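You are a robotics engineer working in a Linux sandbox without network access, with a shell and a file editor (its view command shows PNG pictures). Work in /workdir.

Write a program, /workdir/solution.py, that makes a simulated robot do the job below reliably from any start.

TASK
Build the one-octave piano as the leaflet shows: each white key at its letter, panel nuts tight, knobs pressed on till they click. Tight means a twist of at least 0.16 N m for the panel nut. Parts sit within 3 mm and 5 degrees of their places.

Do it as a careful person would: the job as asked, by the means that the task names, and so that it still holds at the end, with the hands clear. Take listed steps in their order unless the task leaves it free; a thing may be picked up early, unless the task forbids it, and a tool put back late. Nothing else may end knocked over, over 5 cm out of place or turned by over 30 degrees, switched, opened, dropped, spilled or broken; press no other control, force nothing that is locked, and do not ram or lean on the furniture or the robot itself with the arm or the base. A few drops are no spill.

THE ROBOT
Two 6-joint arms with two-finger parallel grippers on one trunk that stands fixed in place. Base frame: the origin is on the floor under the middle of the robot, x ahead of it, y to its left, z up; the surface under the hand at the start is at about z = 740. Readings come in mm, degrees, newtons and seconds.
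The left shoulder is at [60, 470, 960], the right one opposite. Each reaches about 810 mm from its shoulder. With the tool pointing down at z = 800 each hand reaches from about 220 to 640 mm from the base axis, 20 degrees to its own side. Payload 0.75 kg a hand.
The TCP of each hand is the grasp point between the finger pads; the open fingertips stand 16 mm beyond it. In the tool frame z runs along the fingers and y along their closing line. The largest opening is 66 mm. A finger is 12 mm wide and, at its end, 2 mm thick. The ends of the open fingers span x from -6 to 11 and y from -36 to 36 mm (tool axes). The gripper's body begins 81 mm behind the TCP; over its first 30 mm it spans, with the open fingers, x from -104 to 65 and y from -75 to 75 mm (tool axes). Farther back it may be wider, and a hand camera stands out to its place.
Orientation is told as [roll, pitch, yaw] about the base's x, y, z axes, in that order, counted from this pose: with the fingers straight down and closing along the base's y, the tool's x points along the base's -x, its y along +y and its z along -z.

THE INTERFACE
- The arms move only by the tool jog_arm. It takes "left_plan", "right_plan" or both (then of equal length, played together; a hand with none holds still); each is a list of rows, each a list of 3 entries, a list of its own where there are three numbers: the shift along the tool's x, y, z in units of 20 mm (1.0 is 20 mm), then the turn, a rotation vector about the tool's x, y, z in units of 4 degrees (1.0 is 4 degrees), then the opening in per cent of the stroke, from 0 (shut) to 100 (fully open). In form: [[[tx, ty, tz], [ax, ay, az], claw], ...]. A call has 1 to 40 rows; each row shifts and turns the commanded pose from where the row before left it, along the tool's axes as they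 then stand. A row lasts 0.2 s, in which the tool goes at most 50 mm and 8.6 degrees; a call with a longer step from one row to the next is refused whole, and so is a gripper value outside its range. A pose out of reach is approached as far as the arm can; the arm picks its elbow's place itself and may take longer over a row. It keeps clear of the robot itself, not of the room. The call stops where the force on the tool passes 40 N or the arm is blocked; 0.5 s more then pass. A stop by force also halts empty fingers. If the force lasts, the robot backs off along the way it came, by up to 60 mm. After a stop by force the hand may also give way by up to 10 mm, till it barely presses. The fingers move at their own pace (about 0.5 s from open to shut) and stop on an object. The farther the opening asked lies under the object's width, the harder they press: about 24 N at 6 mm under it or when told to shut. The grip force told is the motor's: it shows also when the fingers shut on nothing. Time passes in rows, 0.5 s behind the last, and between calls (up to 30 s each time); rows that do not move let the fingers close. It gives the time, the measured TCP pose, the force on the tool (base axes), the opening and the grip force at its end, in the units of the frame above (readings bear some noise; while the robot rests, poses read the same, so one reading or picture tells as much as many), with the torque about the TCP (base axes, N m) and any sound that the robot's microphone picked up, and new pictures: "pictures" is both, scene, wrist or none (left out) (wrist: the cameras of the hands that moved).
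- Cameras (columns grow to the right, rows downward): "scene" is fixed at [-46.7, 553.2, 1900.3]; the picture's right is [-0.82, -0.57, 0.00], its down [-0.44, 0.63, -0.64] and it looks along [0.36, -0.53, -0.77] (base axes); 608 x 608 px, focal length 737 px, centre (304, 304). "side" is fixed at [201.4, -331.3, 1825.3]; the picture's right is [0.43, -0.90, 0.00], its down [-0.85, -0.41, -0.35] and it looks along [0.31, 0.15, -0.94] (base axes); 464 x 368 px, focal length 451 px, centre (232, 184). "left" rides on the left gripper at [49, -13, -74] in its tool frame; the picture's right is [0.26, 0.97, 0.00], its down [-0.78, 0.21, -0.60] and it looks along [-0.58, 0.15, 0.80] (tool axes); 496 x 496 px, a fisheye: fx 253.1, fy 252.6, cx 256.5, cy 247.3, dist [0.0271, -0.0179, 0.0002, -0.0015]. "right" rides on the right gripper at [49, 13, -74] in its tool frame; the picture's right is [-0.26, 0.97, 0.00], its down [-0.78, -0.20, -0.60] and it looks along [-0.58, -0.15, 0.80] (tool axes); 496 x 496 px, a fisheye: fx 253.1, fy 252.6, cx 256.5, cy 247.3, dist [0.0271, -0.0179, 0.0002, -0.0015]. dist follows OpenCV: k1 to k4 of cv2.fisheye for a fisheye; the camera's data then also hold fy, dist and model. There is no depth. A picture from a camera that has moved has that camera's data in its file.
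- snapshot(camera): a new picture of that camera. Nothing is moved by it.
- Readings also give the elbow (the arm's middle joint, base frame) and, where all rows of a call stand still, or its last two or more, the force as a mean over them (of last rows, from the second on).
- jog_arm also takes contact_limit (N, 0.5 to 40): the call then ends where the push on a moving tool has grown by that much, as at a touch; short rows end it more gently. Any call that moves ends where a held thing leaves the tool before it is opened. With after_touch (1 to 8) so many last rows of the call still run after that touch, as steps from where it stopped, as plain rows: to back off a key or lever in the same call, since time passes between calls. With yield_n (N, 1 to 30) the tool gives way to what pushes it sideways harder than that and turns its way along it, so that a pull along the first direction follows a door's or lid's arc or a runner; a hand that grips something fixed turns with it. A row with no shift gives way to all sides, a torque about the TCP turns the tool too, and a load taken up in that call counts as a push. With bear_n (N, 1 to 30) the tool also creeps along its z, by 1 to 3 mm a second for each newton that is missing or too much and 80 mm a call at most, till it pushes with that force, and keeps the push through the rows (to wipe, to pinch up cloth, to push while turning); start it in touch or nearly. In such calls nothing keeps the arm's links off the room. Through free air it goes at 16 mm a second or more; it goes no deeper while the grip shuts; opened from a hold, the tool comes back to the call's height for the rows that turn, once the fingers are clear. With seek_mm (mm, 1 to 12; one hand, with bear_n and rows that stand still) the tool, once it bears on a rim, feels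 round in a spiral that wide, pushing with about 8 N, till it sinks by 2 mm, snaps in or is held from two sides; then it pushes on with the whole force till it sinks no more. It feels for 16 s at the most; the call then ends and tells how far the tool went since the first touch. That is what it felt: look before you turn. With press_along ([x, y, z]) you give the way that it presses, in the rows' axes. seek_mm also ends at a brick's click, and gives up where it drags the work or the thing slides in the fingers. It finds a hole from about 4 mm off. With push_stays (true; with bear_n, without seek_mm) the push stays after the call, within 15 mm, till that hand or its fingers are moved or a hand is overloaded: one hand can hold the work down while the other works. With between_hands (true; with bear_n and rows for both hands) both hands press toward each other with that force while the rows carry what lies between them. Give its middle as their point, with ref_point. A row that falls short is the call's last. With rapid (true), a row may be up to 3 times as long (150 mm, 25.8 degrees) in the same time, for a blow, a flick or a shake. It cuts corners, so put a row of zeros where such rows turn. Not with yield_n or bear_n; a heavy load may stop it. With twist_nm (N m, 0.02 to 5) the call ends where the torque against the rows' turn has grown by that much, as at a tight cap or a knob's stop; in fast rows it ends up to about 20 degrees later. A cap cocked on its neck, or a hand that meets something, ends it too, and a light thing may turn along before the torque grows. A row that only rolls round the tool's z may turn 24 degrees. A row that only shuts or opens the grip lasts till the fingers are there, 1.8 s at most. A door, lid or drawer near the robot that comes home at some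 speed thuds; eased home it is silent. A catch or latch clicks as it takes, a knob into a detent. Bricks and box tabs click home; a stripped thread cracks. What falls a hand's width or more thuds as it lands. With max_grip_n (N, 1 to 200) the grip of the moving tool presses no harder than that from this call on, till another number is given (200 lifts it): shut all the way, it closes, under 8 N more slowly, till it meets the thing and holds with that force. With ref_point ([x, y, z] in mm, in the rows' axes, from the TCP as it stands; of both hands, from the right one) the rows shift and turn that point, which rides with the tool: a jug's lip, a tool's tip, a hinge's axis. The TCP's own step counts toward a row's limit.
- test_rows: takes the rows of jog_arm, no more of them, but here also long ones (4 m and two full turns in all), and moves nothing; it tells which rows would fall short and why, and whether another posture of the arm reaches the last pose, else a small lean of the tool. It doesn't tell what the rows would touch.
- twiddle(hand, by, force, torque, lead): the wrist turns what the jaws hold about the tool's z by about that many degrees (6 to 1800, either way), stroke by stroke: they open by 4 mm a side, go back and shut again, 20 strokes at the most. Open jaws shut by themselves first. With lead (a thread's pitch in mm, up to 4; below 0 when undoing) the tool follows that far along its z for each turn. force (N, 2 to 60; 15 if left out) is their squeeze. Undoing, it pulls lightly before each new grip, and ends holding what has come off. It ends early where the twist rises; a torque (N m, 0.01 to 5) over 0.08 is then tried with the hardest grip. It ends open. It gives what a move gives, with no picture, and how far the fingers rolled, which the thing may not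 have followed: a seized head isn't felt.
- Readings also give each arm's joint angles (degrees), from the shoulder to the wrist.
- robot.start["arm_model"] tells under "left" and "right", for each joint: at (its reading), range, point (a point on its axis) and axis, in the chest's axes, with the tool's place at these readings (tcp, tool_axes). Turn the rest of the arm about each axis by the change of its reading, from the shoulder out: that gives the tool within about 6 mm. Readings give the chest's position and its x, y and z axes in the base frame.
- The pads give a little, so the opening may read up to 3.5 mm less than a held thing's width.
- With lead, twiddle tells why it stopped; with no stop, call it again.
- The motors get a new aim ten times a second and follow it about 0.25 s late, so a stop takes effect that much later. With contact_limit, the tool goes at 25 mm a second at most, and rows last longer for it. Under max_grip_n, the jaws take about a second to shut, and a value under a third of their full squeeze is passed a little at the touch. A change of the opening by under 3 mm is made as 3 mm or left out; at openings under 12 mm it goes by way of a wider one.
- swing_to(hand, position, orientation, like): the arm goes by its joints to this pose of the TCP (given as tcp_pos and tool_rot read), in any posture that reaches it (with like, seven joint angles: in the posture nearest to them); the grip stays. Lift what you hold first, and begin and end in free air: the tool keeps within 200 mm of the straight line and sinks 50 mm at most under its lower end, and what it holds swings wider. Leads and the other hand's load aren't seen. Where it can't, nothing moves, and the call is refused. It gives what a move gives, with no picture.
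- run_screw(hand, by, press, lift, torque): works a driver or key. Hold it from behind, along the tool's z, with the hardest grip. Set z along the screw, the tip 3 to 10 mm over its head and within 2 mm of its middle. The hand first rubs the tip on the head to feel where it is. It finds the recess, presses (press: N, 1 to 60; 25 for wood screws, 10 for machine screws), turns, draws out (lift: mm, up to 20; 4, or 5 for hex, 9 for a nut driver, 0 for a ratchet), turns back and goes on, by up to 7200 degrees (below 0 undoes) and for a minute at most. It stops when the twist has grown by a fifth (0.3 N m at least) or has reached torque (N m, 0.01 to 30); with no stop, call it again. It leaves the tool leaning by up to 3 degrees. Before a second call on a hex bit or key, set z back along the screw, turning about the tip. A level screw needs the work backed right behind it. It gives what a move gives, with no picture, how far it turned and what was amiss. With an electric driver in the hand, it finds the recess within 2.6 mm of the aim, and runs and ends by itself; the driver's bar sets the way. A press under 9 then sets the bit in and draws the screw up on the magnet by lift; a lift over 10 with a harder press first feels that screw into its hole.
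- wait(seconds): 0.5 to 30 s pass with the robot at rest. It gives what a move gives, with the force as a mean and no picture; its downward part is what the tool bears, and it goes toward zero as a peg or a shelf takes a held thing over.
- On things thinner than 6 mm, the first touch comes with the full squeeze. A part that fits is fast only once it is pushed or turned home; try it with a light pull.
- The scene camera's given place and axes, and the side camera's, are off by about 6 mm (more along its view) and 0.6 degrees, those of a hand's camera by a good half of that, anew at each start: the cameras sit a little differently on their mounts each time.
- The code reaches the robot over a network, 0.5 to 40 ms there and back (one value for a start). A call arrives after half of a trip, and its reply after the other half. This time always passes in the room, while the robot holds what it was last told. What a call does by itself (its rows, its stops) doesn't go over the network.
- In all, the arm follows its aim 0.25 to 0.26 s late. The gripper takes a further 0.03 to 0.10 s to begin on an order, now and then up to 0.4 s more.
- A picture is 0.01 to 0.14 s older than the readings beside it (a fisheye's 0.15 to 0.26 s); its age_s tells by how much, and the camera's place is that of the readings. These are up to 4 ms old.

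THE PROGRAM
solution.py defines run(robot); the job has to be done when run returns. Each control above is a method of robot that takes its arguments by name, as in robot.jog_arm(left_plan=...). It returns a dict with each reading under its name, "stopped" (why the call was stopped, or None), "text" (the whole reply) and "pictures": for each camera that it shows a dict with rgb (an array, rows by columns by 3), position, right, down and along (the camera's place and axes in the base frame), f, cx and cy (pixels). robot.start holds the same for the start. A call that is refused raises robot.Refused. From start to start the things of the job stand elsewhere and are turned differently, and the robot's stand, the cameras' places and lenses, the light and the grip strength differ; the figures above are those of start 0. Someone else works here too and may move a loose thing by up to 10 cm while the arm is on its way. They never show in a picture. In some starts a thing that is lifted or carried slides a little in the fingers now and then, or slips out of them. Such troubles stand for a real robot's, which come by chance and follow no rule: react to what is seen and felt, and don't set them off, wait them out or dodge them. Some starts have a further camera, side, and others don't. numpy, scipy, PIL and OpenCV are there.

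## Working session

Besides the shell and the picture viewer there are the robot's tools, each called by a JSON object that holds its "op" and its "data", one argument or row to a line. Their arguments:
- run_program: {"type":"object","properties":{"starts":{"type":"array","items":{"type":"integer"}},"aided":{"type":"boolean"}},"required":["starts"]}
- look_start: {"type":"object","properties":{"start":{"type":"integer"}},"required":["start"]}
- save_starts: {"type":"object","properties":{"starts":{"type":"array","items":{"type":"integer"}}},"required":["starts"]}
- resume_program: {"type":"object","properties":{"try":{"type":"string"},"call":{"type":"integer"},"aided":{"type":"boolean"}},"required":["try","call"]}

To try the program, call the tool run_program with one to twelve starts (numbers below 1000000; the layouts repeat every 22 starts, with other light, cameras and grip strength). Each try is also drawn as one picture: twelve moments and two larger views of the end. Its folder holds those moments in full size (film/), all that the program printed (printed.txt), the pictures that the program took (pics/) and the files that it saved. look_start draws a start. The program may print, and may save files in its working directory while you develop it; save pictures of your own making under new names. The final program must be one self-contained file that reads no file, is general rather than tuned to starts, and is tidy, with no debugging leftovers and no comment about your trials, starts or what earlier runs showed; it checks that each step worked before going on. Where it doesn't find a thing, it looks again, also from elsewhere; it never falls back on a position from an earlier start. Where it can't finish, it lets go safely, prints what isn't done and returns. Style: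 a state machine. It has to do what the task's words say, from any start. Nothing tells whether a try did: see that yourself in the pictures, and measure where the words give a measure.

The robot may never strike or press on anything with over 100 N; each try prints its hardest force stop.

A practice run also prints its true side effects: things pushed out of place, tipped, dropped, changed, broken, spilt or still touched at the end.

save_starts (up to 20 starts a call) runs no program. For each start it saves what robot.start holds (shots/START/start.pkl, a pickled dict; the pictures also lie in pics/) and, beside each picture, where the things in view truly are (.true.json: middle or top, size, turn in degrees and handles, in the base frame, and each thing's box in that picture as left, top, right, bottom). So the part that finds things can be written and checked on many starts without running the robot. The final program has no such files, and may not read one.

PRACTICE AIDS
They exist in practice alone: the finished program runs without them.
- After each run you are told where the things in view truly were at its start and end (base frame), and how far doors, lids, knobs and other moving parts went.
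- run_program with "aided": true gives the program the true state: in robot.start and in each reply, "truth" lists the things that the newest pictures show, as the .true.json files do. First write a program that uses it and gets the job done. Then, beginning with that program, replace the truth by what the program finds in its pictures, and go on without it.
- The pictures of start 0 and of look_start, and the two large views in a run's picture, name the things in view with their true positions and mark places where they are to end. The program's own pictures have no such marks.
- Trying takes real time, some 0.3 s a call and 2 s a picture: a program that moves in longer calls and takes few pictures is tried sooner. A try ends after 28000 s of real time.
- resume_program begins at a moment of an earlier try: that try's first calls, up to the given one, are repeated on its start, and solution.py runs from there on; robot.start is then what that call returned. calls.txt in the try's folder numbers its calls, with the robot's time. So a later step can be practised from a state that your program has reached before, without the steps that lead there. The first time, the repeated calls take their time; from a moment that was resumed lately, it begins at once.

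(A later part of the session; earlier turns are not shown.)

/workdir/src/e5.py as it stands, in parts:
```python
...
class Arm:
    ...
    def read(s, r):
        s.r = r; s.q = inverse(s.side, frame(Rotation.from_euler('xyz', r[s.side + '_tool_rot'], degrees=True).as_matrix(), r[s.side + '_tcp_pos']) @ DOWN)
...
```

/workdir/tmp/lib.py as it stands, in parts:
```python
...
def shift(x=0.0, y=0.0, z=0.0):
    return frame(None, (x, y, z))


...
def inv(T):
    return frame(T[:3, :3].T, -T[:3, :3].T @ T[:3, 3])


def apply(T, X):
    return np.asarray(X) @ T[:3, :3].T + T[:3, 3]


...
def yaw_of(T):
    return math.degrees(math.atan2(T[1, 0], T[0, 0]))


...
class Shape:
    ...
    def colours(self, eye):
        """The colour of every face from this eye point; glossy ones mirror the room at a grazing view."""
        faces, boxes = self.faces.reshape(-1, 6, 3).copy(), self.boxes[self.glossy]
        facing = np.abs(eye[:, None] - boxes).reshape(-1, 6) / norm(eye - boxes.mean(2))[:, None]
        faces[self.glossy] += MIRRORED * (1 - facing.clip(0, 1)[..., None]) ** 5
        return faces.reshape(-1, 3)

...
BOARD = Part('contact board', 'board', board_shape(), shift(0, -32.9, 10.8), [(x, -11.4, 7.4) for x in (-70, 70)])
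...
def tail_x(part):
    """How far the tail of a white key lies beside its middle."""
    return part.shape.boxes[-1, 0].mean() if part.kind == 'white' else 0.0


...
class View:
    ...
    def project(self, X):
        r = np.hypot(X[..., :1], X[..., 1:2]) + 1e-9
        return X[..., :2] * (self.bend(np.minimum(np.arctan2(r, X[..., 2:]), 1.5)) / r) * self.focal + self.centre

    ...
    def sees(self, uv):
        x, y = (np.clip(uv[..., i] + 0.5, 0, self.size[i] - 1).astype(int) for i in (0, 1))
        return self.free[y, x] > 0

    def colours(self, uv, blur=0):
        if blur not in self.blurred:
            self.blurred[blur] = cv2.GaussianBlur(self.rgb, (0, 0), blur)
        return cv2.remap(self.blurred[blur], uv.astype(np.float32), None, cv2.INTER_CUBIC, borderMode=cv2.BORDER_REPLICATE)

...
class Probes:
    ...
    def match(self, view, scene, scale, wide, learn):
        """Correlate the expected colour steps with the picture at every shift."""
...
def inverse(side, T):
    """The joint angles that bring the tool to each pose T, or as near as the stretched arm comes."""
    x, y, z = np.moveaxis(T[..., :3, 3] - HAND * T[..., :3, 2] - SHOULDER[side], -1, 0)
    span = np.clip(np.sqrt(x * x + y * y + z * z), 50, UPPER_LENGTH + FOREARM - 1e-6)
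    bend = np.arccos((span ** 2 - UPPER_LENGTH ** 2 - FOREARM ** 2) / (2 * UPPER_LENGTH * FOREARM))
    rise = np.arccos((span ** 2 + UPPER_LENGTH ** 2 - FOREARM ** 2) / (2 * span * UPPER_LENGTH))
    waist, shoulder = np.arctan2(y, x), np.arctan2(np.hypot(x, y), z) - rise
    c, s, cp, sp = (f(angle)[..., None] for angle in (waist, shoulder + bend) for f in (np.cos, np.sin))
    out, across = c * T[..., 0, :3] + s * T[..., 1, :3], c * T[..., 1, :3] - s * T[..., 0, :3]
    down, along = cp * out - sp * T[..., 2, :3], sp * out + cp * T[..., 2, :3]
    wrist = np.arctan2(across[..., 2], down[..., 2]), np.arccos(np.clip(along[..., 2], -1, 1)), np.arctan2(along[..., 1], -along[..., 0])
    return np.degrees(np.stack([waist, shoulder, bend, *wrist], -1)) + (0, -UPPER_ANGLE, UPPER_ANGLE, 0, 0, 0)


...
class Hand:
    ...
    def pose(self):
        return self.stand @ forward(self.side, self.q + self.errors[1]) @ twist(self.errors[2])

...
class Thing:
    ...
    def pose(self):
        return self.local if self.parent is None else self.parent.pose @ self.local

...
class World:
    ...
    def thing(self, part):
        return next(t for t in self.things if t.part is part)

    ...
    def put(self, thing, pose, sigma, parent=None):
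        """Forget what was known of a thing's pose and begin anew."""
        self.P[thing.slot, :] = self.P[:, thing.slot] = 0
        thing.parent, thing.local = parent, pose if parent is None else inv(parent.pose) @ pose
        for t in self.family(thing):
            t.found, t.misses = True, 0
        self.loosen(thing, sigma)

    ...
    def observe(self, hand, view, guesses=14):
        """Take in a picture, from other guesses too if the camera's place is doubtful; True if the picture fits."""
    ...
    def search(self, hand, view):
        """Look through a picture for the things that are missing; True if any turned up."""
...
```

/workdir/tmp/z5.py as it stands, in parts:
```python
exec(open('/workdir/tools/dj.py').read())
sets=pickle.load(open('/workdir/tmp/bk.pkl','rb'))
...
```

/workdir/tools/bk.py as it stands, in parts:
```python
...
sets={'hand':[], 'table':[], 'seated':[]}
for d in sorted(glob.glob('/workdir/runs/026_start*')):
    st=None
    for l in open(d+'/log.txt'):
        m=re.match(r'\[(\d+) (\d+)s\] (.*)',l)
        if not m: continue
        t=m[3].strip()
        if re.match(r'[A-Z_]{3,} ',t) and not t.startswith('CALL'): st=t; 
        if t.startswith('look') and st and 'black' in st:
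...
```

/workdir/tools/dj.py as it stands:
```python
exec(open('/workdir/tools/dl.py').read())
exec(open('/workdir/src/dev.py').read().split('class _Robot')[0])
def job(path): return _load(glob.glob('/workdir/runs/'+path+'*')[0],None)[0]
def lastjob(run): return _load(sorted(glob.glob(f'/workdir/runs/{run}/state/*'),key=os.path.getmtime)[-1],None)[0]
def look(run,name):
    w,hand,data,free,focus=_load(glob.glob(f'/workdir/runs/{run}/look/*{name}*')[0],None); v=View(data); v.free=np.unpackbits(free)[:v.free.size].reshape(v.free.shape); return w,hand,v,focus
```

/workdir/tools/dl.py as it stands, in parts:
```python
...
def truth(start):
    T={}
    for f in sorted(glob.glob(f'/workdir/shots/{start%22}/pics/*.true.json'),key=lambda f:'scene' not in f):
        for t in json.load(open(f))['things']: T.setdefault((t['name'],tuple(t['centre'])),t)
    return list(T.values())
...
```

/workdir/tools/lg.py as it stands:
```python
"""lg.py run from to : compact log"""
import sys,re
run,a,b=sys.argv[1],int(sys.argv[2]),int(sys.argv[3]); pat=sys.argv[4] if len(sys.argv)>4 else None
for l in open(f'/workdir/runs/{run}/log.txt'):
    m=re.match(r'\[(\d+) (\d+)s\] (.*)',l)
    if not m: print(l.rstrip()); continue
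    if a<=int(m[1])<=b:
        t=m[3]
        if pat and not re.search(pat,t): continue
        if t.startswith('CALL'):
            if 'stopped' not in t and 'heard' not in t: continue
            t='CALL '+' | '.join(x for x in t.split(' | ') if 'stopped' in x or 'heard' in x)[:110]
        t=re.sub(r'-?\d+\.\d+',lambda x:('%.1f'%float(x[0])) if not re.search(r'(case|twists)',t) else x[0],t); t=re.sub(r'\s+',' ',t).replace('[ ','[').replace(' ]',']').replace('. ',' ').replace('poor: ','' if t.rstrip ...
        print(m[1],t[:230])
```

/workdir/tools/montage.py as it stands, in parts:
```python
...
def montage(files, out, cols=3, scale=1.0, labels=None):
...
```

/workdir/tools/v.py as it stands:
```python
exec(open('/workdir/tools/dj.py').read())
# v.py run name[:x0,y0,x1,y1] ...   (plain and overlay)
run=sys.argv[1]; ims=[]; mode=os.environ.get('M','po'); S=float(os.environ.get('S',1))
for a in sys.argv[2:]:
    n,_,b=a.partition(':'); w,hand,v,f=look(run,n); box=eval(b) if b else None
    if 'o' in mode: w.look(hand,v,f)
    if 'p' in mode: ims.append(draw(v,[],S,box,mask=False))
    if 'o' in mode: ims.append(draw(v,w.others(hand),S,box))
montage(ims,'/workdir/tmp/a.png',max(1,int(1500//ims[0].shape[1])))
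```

View /workdir/tmp/a.png

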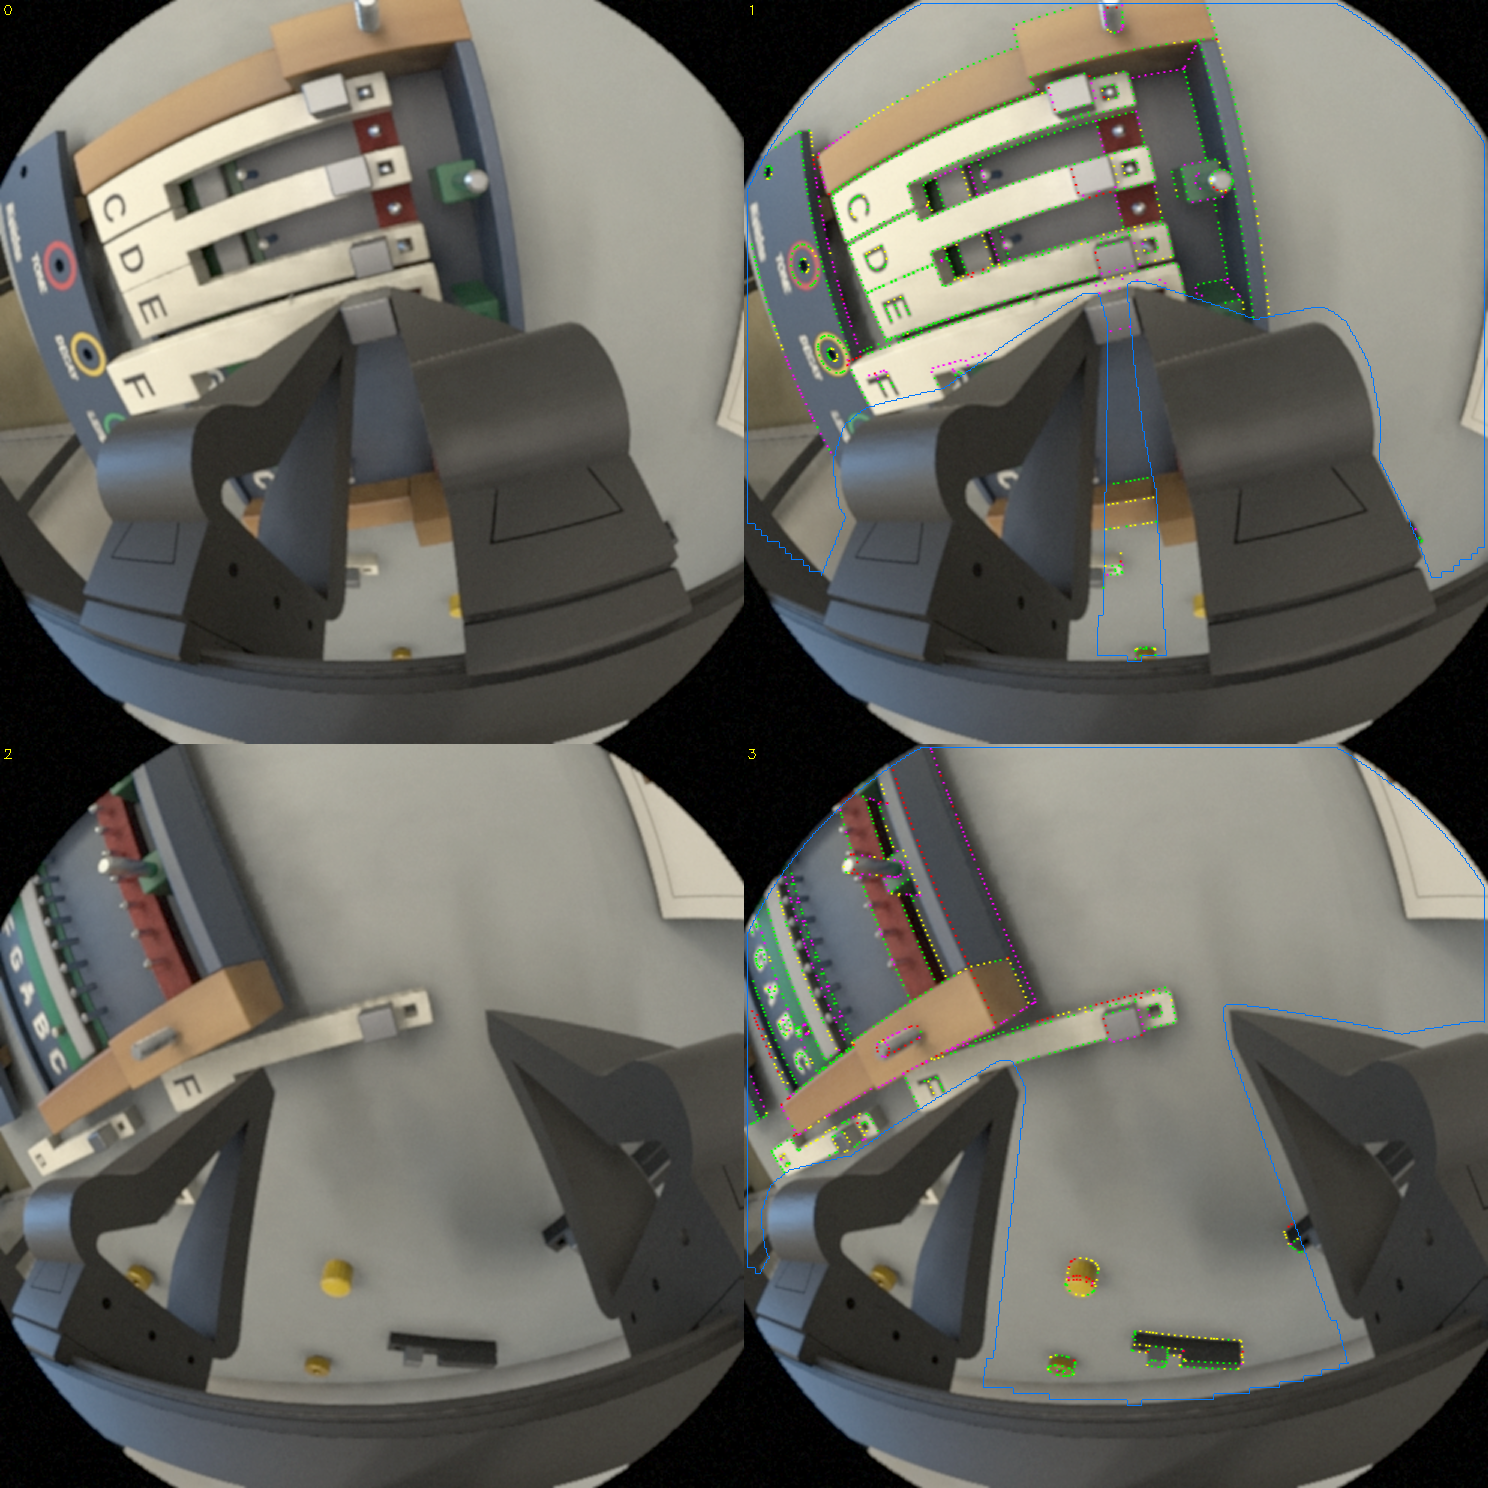

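```bash
cd /workdir; cat > tmp/z6.py <<'E'
exec(open('/workdir/tools/dj.py').read())
# white keys, in their own fitted frames: views from the side (lead grip) and from the front
x,y=np.arange(-10,10.01,.1),np.arange(30,70,.1)
zs=(12.5,23.6,24.6,25.6); acc={}
for d in sorted(glob.glob('/workdir/runs/026_start*')):
    st=None; run=d.split('/')[-1]
    for l in open(d+'/log.txt'):
        m=re.match(r'\[(\d+) (\d+)s\] (.*)',l)
        if not m: continue
        t=m[3].strip()
        if re.match(r'[A-Z_]{3,} ',t) and not t.startswith('CALL'): st=t
        if t.startswith('look') and st and re.match('(CHECK|PICK) (wide )?key',st):
            w,hand,v,f=look(run,t.split()[1]); st=None
            if f.parent is w.case: w.put(f,w.case.pose@f.part.seat,(.8,.8,.2,.2,.2,.5),w.case)
            w.observe(hand,v)
            if f.agreement<.6: continue
            S=inv(hand.camera)@f.pose@shift(tail_x(f.part)); eye=inv(S)[:3,3]
            k='side' if abs(eye[1]-45)<30 else 'front' if eye[1]<0 else 'rear'
            acc.setdefault((k,'eye'),[]).append(eye)
            for z in zs:
                uv=v.project(apply(S,np.stack(np.broadcast_arrays(x,y[:,None],z),-1))); ok=v.sees(uv)
                a=acc.setdefault((k,z),[0,0]); a[0]=a[0]+np.log(v.colours(uv).mean(2).clip(0)+10)*ok; a[1]=a[1]+ok
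ims=[]
for k in ('side','front','rear'):
    if (k,'eye') not in acc: continue
    print(k,len(acc[k,'eye']),np.mean(acc[k,'eye'],0),np.std(acc[k,'eye'],0))
    for z in zs:
        m=acc[k,z][0]/np.maximum(acc[k,z][1],1); im=np.clip((m-3.6)/1.8*255,0,255).astype(np.uint8); im=cv2.cvtColor(im,cv2.COLOR_GRAY2BGR)
        box=((47,88),(153,218)) if z>20 else ((75,243),(125,293))
        for p in itertools.product(*zip(*box)): cv2.circle(im,p,2,(0,0,255),-1)
        for yy in range(30,70): im[int((yy-30)*10),:6 if yy%5 else 20]=(0,0,255)
        ims.append(im[::-1].copy())
        g=np.gradient(m[:,75:125].mean(1))*10; gx=np.gradient(m[110:190].mean(0))*10
        if z>20: print(z,'front %.1f (%.2f) rear %.1f (%.2f)'%(y[60+np.abs(g[60:120]).argmax()],np.abs(g[60:120]).max(),y[195+np.abs(g[195:240]).argmax()],np.abs(g[195:240]).max()),'x %.1f %.1f'%(x[20+np.abs(gx[20:80]).argmax()],x[120+np.abs(gx[120:180]).argmax()]))
montage(ims,'/workdir/tmp/a.png',4)
E
time python tmp/z6.py
```

```text
side 75 [-20.63  52.58 149.63] [31.85 11.4  12.62]
23.6 front 37.9 (0.36) rear 50.3 (0.23) x -5.0 5.7
24.6 front 38.0 (0.36) rear 50.3 (0.24) x -5.3 5.2
25.6 front 38.1 (0.35) rear 50.3 (0.24) x -5.5 5.2
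front 137 [-10.27 -40.13 132.68] [ 9.28 22.12 11.57]
23.6 front 39.5 (0.12) rear 52.4 (0.34) x -7.8 6.3
24.6 front 38.9 (0.12) rear 51.6 (0.34) x -7.8 6.1
25.6 front 38.2 (0.10) rear 50.8 (0.32) x -7.8 5.9
real	0m53.232s
user	0m52.100s
sys	0m0.312s
```

View /workdir/tmp/a.png

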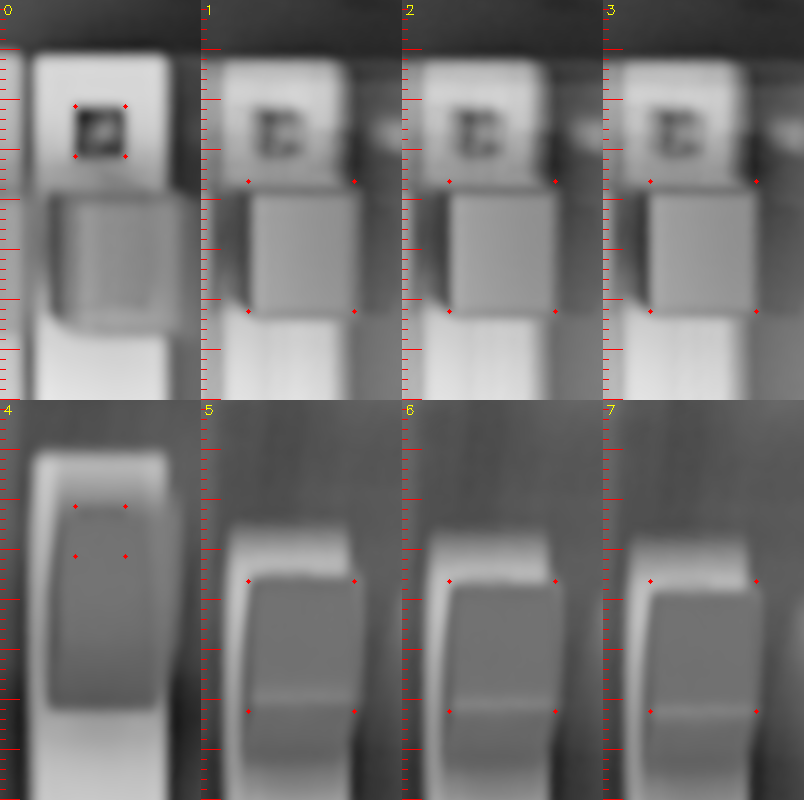

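```bash
cd /workdir; cat > tmp/z7.py <<'E'
exec(open('/workdir/tools/dj.py').read())
x,y=np.arange(-15,15.01,.1),np.arange(-70,70,.1); acc={}
for d in sorted(glob.glob('/workdir/runs/026_start*')):
    st=None; run=d.split('/')[-1]
    for l in open(d+'/log.txt'):
        m=re.match(r'\[(\d+) (\d+)s\] (.*)',l)
        if not m: continue
        t=m[3].strip()
        if re.match(r'[A-Z_]{3,} ',t) and not t.startswith('CALL'): st=t
        if t.startswith('look') and st and re.match('PICK (black )?key',st):
            w,hand,v,f=look(run,t.split()[1]); st=None
            if f.parent is not None: continue
            w.observe(hand,v)
            if f.agreement<.6: continue
            S=inv(hand.camera)@f.pose; eye=inv(S)[:3,3]
            k=f.part.kind,'side' if abs(eye[0])>30 else 'front' if eye[1]<0 else 'rear'
            acc.setdefault((k,'eye'),[]).append(eye)
            for z in (12.5,25.3):
                X=np.stack(np.broadcast_arrays(x,y[:,None],z),-1)+np.where(y>-15,tail_x(f.part),0)[:,None,None]*np.array([1,0,0])
                uv=v.project(apply(S,X)); ok=v.sees(uv)
                a=acc.setdefault((k,z),[0,0]); a[0]=a[0]+np.log(v.colours(uv).mean(2).clip(0)+10)*ok; a[1]=a[1]+ok
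def edge(p,u,c,r=2):
    g=np.abs(np.gradient(p))*10; k=np.flatnonzero(np.abs(u-c)<r); return '%g->%.1f(%.2f)'%(c,u[k[g[k].argmax()]],g[k].max())
for k in [k for k,z in acc if z=='eye']:
    print(k,len(acc[k,'eye']),np.mean(acc[k,'eye'],0))
    m,m2=(acc[k,z][0]/np.maximum(acc[k,z][1],1) for z in (12.5,25.3))
    mid=m[:,130:170].mean(1); mid2=m2[:,130:170].mean(1)
    if k[0]=='white':
        print('  ends',edge(m[:,60:240].mean(1),y,-64),edge(mid,y,64),'shoulder',edge((m[:,45:65].mean(1)+m[:,235:255].mean(1)),y,-24.9),'head x',edge(m[80:400].mean(0),x,-11.3),edge(m[80:400].mean(0),x,11.3),'tail x',edge(m[600:1000].mean(0),x,-6.4),edge(m[600:1000].mean(0),x,6.4),'lead',edge(mid2,y,38.3),edge(mid2,y,51.1))
    else: print('  ends',edge(mid,y,-44),edge(mid,y,44),'lead',edge(mid2,y,18.3),edge(mid2,y,31.1),edge(m2[900:1000].mean(0),x,-5.3),edge(m2[900:1000].mean(0),x,5.3),'hole',edge(mid,y,34.3,1.5),edge(mid,y,39.3,1.5))
E
time python tmp/z7.py
```

```text
('white', 'front') 74 [ -6.93 -40.32 132.51]
  ends -64->-64.0(0.74) 64->64.4(0.16) shoulder -24.9->-24.8(1.28) head x -11.3->-11.5(0.76) 11.3->11.5(0.99) tail x -6.4->-6.8(0.58) 6.4->6.6(0.92) lead 38.3->38.4(0.11) 51.1->51.0(0.37)
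('white', 'side') 11 [-46.1   49.23 135.48]
  ends -64->-64.2(0.36) 64->64.5(0.76) shoulder -24.9->-25.0(0.72) head x -11.3->-11.5(0.54) 11.3->11.4(0.46) tail x -6.4->-6.5(0.54) 6.4->6.5(0.62) lead 38.3->38.3(0.33) 51.1->51.5(0.20)
('black', 'front') 74 [-10.22 -54.62 138.69]
  ends -44->-43.8(0.47) 44->43.6(0.64) lead 18.3->17.9(0.87) 31.1->31.5(0.45) -5.3->-6.8(0.34) 5.3->5.6(0.13) hole 34.3->35.8(0.02) 39.3->40.8(0.21)
('black', 'rear') 4 [-12.96  52.73 134.52]
  ends -44->-42.5(0.02) 44->43.8(0.88) lead 18.3->17.8(0.89) 31.1->30.8(0.71) -5.3->-6.7(0.40) 5.3->5.5(0.23) hole 34.3->33.9(0.43) 39.3->39.5(0.58)
('black', 'side') 2 [-54.3  -27.93 120.95]
  ends -44->-43.4(0.34) 44->45.0(0.68) lead 18.3->17.2(0.21) 31.1->31.4(0.15) -5.3->-5.7(0.21) 5.3->5.3(0.30) hole 34.3->35.1(0.41) 39.3->39.8(0.67)
('white', 'rear') 2 [-24.93  58.92 148.21]
  ends -64->-62.4(0.59) 64->64.7(0.90) shoulder -24.9->-24.0(0.01) head x -11.3->-11.5(0.43) 11.3->9.4(0.00) tail x -6.4->-6.5(0.36) 6.4->6.5(0.91) lead 38.3->38.1(0.25) 51.1->50.6(0.43)
real	0m37.358s
user	0m37.362s
sys	0m0.869s
```

```bash
cd /workdir; python - <<'E'
import re,sys,glob,numpy as np
np.set_printoptions(suppress=True,precision=1,linewidth=200)
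rows={}
for d in sorted(glob.glob(f'/workdir/runs/02[56]_start*')):
    st=None
    for l in open(d+'/log.txt'):
        m=re.match(r'\[(\d+) (\d+)s\] (.*)',l)
        if not m: continue
        t=m[3].strip()
        if t.startswith('FIT'): st=t[4:]; k=0
        elif re.match(r'[A-Z_]{3,} ',t) and not t.startswith('CALL'): st=None
        if t.startswith('in hand') and st and 'key' not in st:
            k+=1
            if k==2: rows.setdefault(st.split()[1],[]).append([float(x) for x in re.search(r'\[(.*?)\]',t)[1].split()])
for k,v in rows.items(): print(k,len(v),'median',np.median(v,0),'mad',1.48*np.median(np.abs(v-np.median(v,0)),0),'max',np.abs(v).max(0))
E
python tools/lg.py 026_start15 40 100 | cut -c1-160
```

```text
board 21 median [-0.1 -0.1 -0.7 -0.2  0.3  0.2] mad [0.9 0.  0.4 0.4 0.4 0.3] max [1.3 1.5 3.2 0.8 4.5 0.7]
panel 10 median [ 0.2 -0.  -0.5 -0.2  0.   0.1] mad [0.5 0.1 0.6 0.3 0.1 0.1] max [1.4 0.1 4.3 0.4 0.3 0.2]
nut 17 median [-0.  -0.  -0.7  0.  -0.8  0. ] mad [0.7 0.1 0.4 0.3 0.7 0. ] max [1.3 0.2 1.6 0.7 1.8 0.1]
knob 25 median [-0.1 -0.1 -0.1  0.   0.2  0. ] mad [1.3 0.1 0.7 0.1 0.5 0. ] max [2.  0.3 2.  0.4 3.6 0.1]
40 look 0040_020 r 0.6s jump 0.7 case 0.81/144 contact board 0.47/308 
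44  down [-0.4 -0.7 0.2]
46 FIT contact board 
47 look 0047_021 r 0.2s jump 0.4 case 0.72/427 contact board 0.46/155 
47  in hand [0.8 -0.1 -0.4 0.0 0.5 0.3] to seat [1.9 -1.2 23.2 2.8 0.1 -0.1]
48  h 19.4 [0.1 -1.2 -0.9 0.1 -1.1 -1.2] [-8.7 -5.3 0.7] 12.0
49  h 14.4 [-0.4 -0.1 2.3 -0.4 0.3 2.0] [-5.3 -2.8 2.8] 12.0
49 look 0049_022 r 0.2s jump 0.1 case 0.69/422 contact board 0.43/156 
49  in hand [0.9 -0.1 -0.7 0.1 1.2 0.3] to seat [-0.4 -0.1 17.2 1.3 0.8 0.2]
50  h 9.4 [-0.8 0.2 1 -0.8 0.3 0.1] [-9.2 -5.7 3.] 12.0
51  h 5.4 [-0.4 0.4 0.3 -0.4 0.5 0.4] [-9.8 -4.7 2.8] 12.0
52  h 3.9 [0.1 -0.6 -1.6 0.1 -0.6 -2.0] [-5.7 -2.9 5.] 12.0
53  h 2.4 [-0.1 -0.3 0.1 -0.1 0 -0.4] [-8.6 -6.1 3.1] 12.0
53 look 0053_023 r 0.3s jump 0.1 case 0.65/330 contact board 0.51/129 
53  in hand [0.9 0.3 -2.7 -0.1 8.8 -0.0] to seat [-0.0 0.1 4.3 0.1 7.6 0.4]
53  sockets [0.7 -0.4 13.5 -0.6 0.6 -5.1]
54 look 0054_024 r 0.2s jump 0.3 case 0.69/389 contact board 0.48/149 
54  in hand [0.8 0.2 -2.5 -0.1 9.2 0.0] to seat [1.0 -0.4 20.2 2.7 0.1 0.1]
55  h 19.4 [-0.0 -0.3 -2.4 -0.0 -0.7 -2.3] [-4.2 -2.4 1.8] 12.0
56  h 14.4 [-0.6 0.7 0.1 -0.6 0.6 0.1] [-8.8 -5.8 2.9] 12.0
56 look 0056_025 r 0.2s jump 0.4 case 0.66/353 contact board 0.41/146 
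56  in hand [0.8 0.2 -2.7 -0.1 9.6 -0.0] to seat [-0.2 0.6 15.2 1.3 0.3 0.1]
57  h 9.4 [-0.6 1.5 3.9 -0.6 1.4 3.4] [-11 -7.3 1.8] 12.0
58  h 5.4 [-2.4 3.6 12.8 -2.4 3.8 11.1] [-4.3 -2 3.6] 12.0
59  h 3.9 [-1.8 3.2 11.8 -1.8 3.1 10.3] [-12.2 -7.6 3.4] 12.0
60  h 2.4 [-0.7 1.6 8.6 -0.7 1.5 7.6] [-13.7 -8.9 3.4] 12.0
60 look 0060_026 r 0.4s jump 0.3 case 0.68/353 contact board 0.51/136 
60  in hand [-0.0 0.1 -2.0 -0.0 14.2 0.0] to seat [-0.2 1.4 9.8 0.6 5.1 -0.1]
60  sockets [0.0 1.4 15.8 -0.5 1.4 3.4]
61 look 0061_027 r 0.2s jump 0.3 case 0.69/386 contact board 0.48/141 
61  in hand [-0.2 0.0 -1.9 0.1 14.2 0.1] to seat [-0.2 0.0 28.6 3.7 0.6 -0.0]
61  TROUBLE it has slid in the fingers
61 RECOVER contact board 
62 look 0062_028 r 0.2s jump 0.2 case 0.68/369 contact board 0.45/140 
62  in hand [-0.2 0.0 -1.9 0.2 14.2 0.1] to seat [2.6 -3.2 40.7 2.8 -0.1 0.0]
62 SET_DOWN contact board 
64 look 0064_029 r 0.3s jump 0.4 case 0.44/187 contact board 0.53/145 
64  in hand [0.1 -0.3 -0.5 0.2 10.4 0.3] to seat [52.8 -107.0 14.8 5.3 0.4 177.8]
70 PICK contact board right tip [0 8.9 4.3] lean -15 head 180 span 12 open 24 
71 look 0071_030 r 0.2s jump 1.1 case 0.56/374 contact board 0.31/259 poor:contact board 0.31/259
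75  down [0.6 0.1 -0.2]
77 FIT contact board 
81 look 0081_031 r 0.2s jump 0.6 case 0.69/422 contact board 0.41/167 
81  in hand [0.6 -0.0 -1.1 0.7 4.2 0.1] to seat [0.8 -1.2 23.7 2.3 4.2 0.2]
82  h 19.4 [0.7 -1.0 -2.4 0.7 -0.6 -2.4] [-7.6 -4.8 3.6] 12.0
83  h 14.4 [-0.6 0.2 2.2 -0.6 0.6 1.6] [-9.4 -5.3 0.9] 12.0
83 look 0083_032 r 0.2s jump 0.1 case 0.70/411 contact board 0.42/155 
83  in hand [0.6 -0.0 -1.3 0.6 4.5 0.1] to seat [-0.8 0.3 16.8 1.4 0.5 0.1]
84  h 9.4 [-0.9 0.9 3.3 -0.9 0.8 2.3] [-9.2 -4.5 2.1] 12.0
85  h 5.4 [-0.6 0.6 1.4 -0.6 0.5 1.1] [-9.8 -5.2 3.1] 12.0
86  h 3.9 [-1.2 1.3 0.0 -1.2 1.4 -0.5] [5 3.2 2.2] 12.0
87  h 2.4 [0.1 0.2 -0.4 0.1 -0.2 -0.2] [9.6 6.6 2.2] 12.0
87 look 0087_033 r 0.3s jump 1.2 case 0.66/336 contact board 0.52/121 
87  in hand [0.6 0.3 -3.2 0.1 12.0 -0.1] to seat [-0.4 0.7 5.0 0.4 7.5 0.1]
87  sockets [0.2 0.6 14.1 -1.0 0.8 -4.2]
88 look 0088_034 r 0.2s jump 0.6 case 0.68/363 contact board 0.47/142 
88  in hand [0.5 0.2 -3.1 0.1 12.8 -0.1] to seat [2.2 -0.9 21.2 2.8 0.2 -0.2]
88  TROUBLE it has slid in the fingers
88 RECOVER contact board 
89 look 0089_035 r 0.2s jump 0.5 case 0.65/376 contact board 0.46/140 
89  in hand [0.3 0.2 -2.9 0.2 13.2 -0.0] to seat [3.4 -1.5 41.7 2.4 0.2 -0.0]
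89 SET_DOWN contact board 
91 look 0091_036 r 0.3s jump 0.3 case 0.49/201 contact board 0.48/150 
91  in hand [0.5 0.3 -3.0 -1.2 9.5 0.1] to seat [51.1 -105.5 19.2 5.4 2.0 177.8]
97 PICK contact board right tip [0 8.9 4.3] lean -15 head 180 span 12 open 24 
98 look 0098_037 r 0.8s jump 0.2 case 0.61/365 contact board 0.00/0 -contact board 
98 FIND contact board 
99 look 0099_038 r 0.7s jump 0.3 case 0.51/443 +contact board poor:key B 0.34/77
99 PICK contact board right tip [0 8.9 4.3] lean -15 head 180 span 12 open 24 
100 look 0100_039 r 1.1s jump 0.3 case 0.59/164 contact board 0.36/228 
```

```bash
cd /workdir; M=po S=1.5 python tools/v.py 026_start15 0040_ 0049_
```

```text
(no output)
```

View /workdir/tmp/a.png

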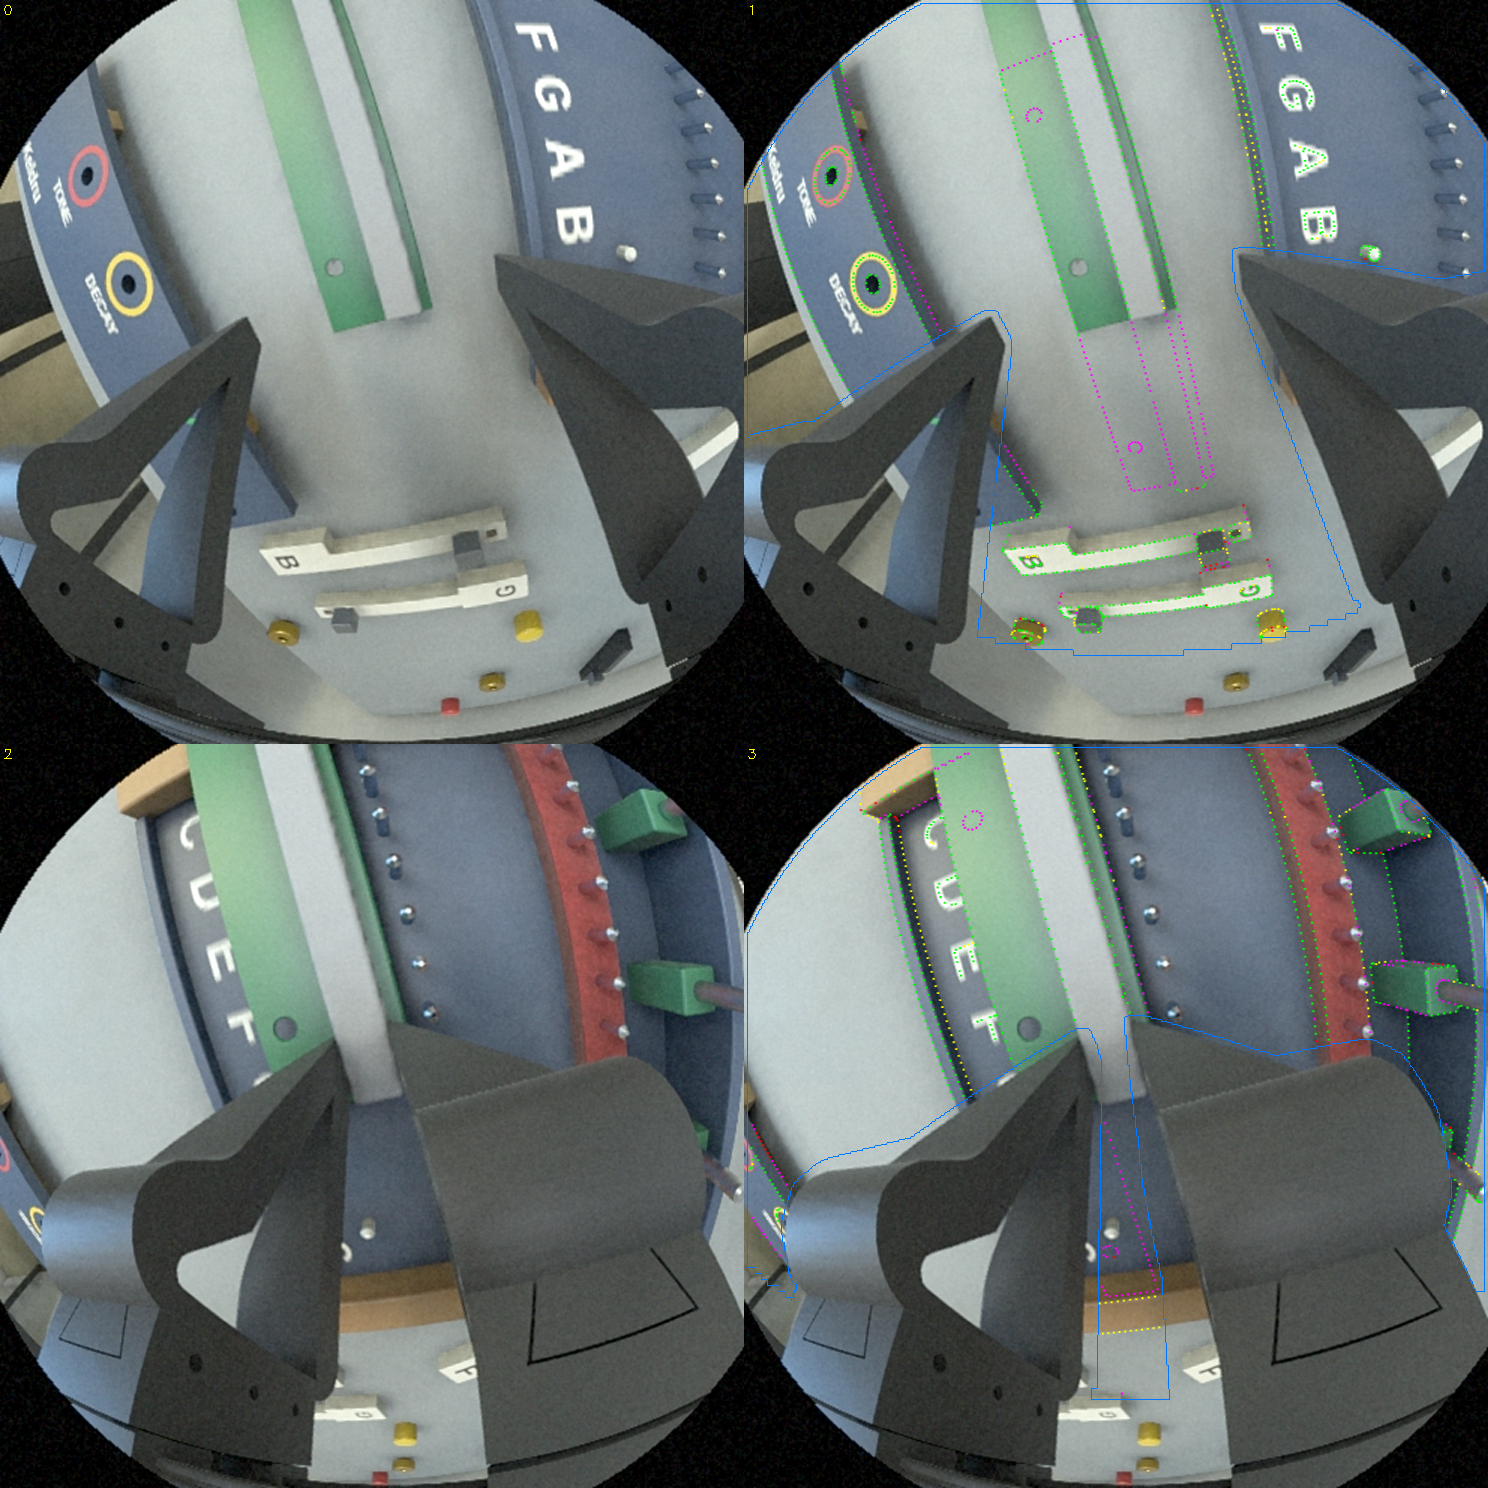

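```bash
cd /workdir; python - <<'E'
exec(open('/workdir/tools/dj.py').read())
print([(t['centre'],t['yaw']) for t in truth(15) if 'board' in t['name']])
for p in sorted(glob.glob('/workdir/runs/026_start15/look/*'))[:22]:
    w,hand,v,f=look('026_start15',os.path.basename(p)); t=w.thing(BOARD)
    if t.found: print(os.path.basename(p)[:8],t.pose[:2,3].round(0),round(yaw_of(t.pose)),'%.2f/%d'%(t.agreement,t.edges),end=' | ')
E
```

```text
[([460.0, -193.0, 745.0], -95.0)]
0012_002 [ 452. -184.] -95 0.95/152 | 0013_003 [ 451. -185.] -94 0.95/215 | 0014_004 [ 451. -185.] -94 0.98/140 | 0015_005 [ 451. -185.] -94 0.95/90 | 0016_006 [ 451. -185.] -94 0.96/213 | 0017_007 [ 451. -185.] -94 0.92/100 | 0018_008 [ 451. -185.] -94 0.65/2 | 0019_009 [ 451. -185.] -94 0.90/53 | 0020_010 [ 450. -185.] -94 0.87/11 | 0028_011 [ 450. -185.] -94 0.88/99 | 0029_012 [ 458. -193.] -95 0.73/16 | 0030_013 [ 458. -193.] -95 0.90/93 | 0031_014 [ 458. -193.] -95 0.90/88 | 0032_015 [ 458. -193.] -95 0.90/68 | 0033_016 [ 458. -193.] -95 0.88/49 | 0034_017 [ 458. -194.] -95 0.00/0 | 0035_018 [ 458. -194.] -95 0.63/7 | 0036_019 [ 458. -194.] -95 0.00/0 | 0040_020 [ 458. -194.] -95 0.00/0 | 0047_021 [ 573. -143.] -98 0.47/308 | 0049_022 [ 575. -141.] -98 0.46/155 | 
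```

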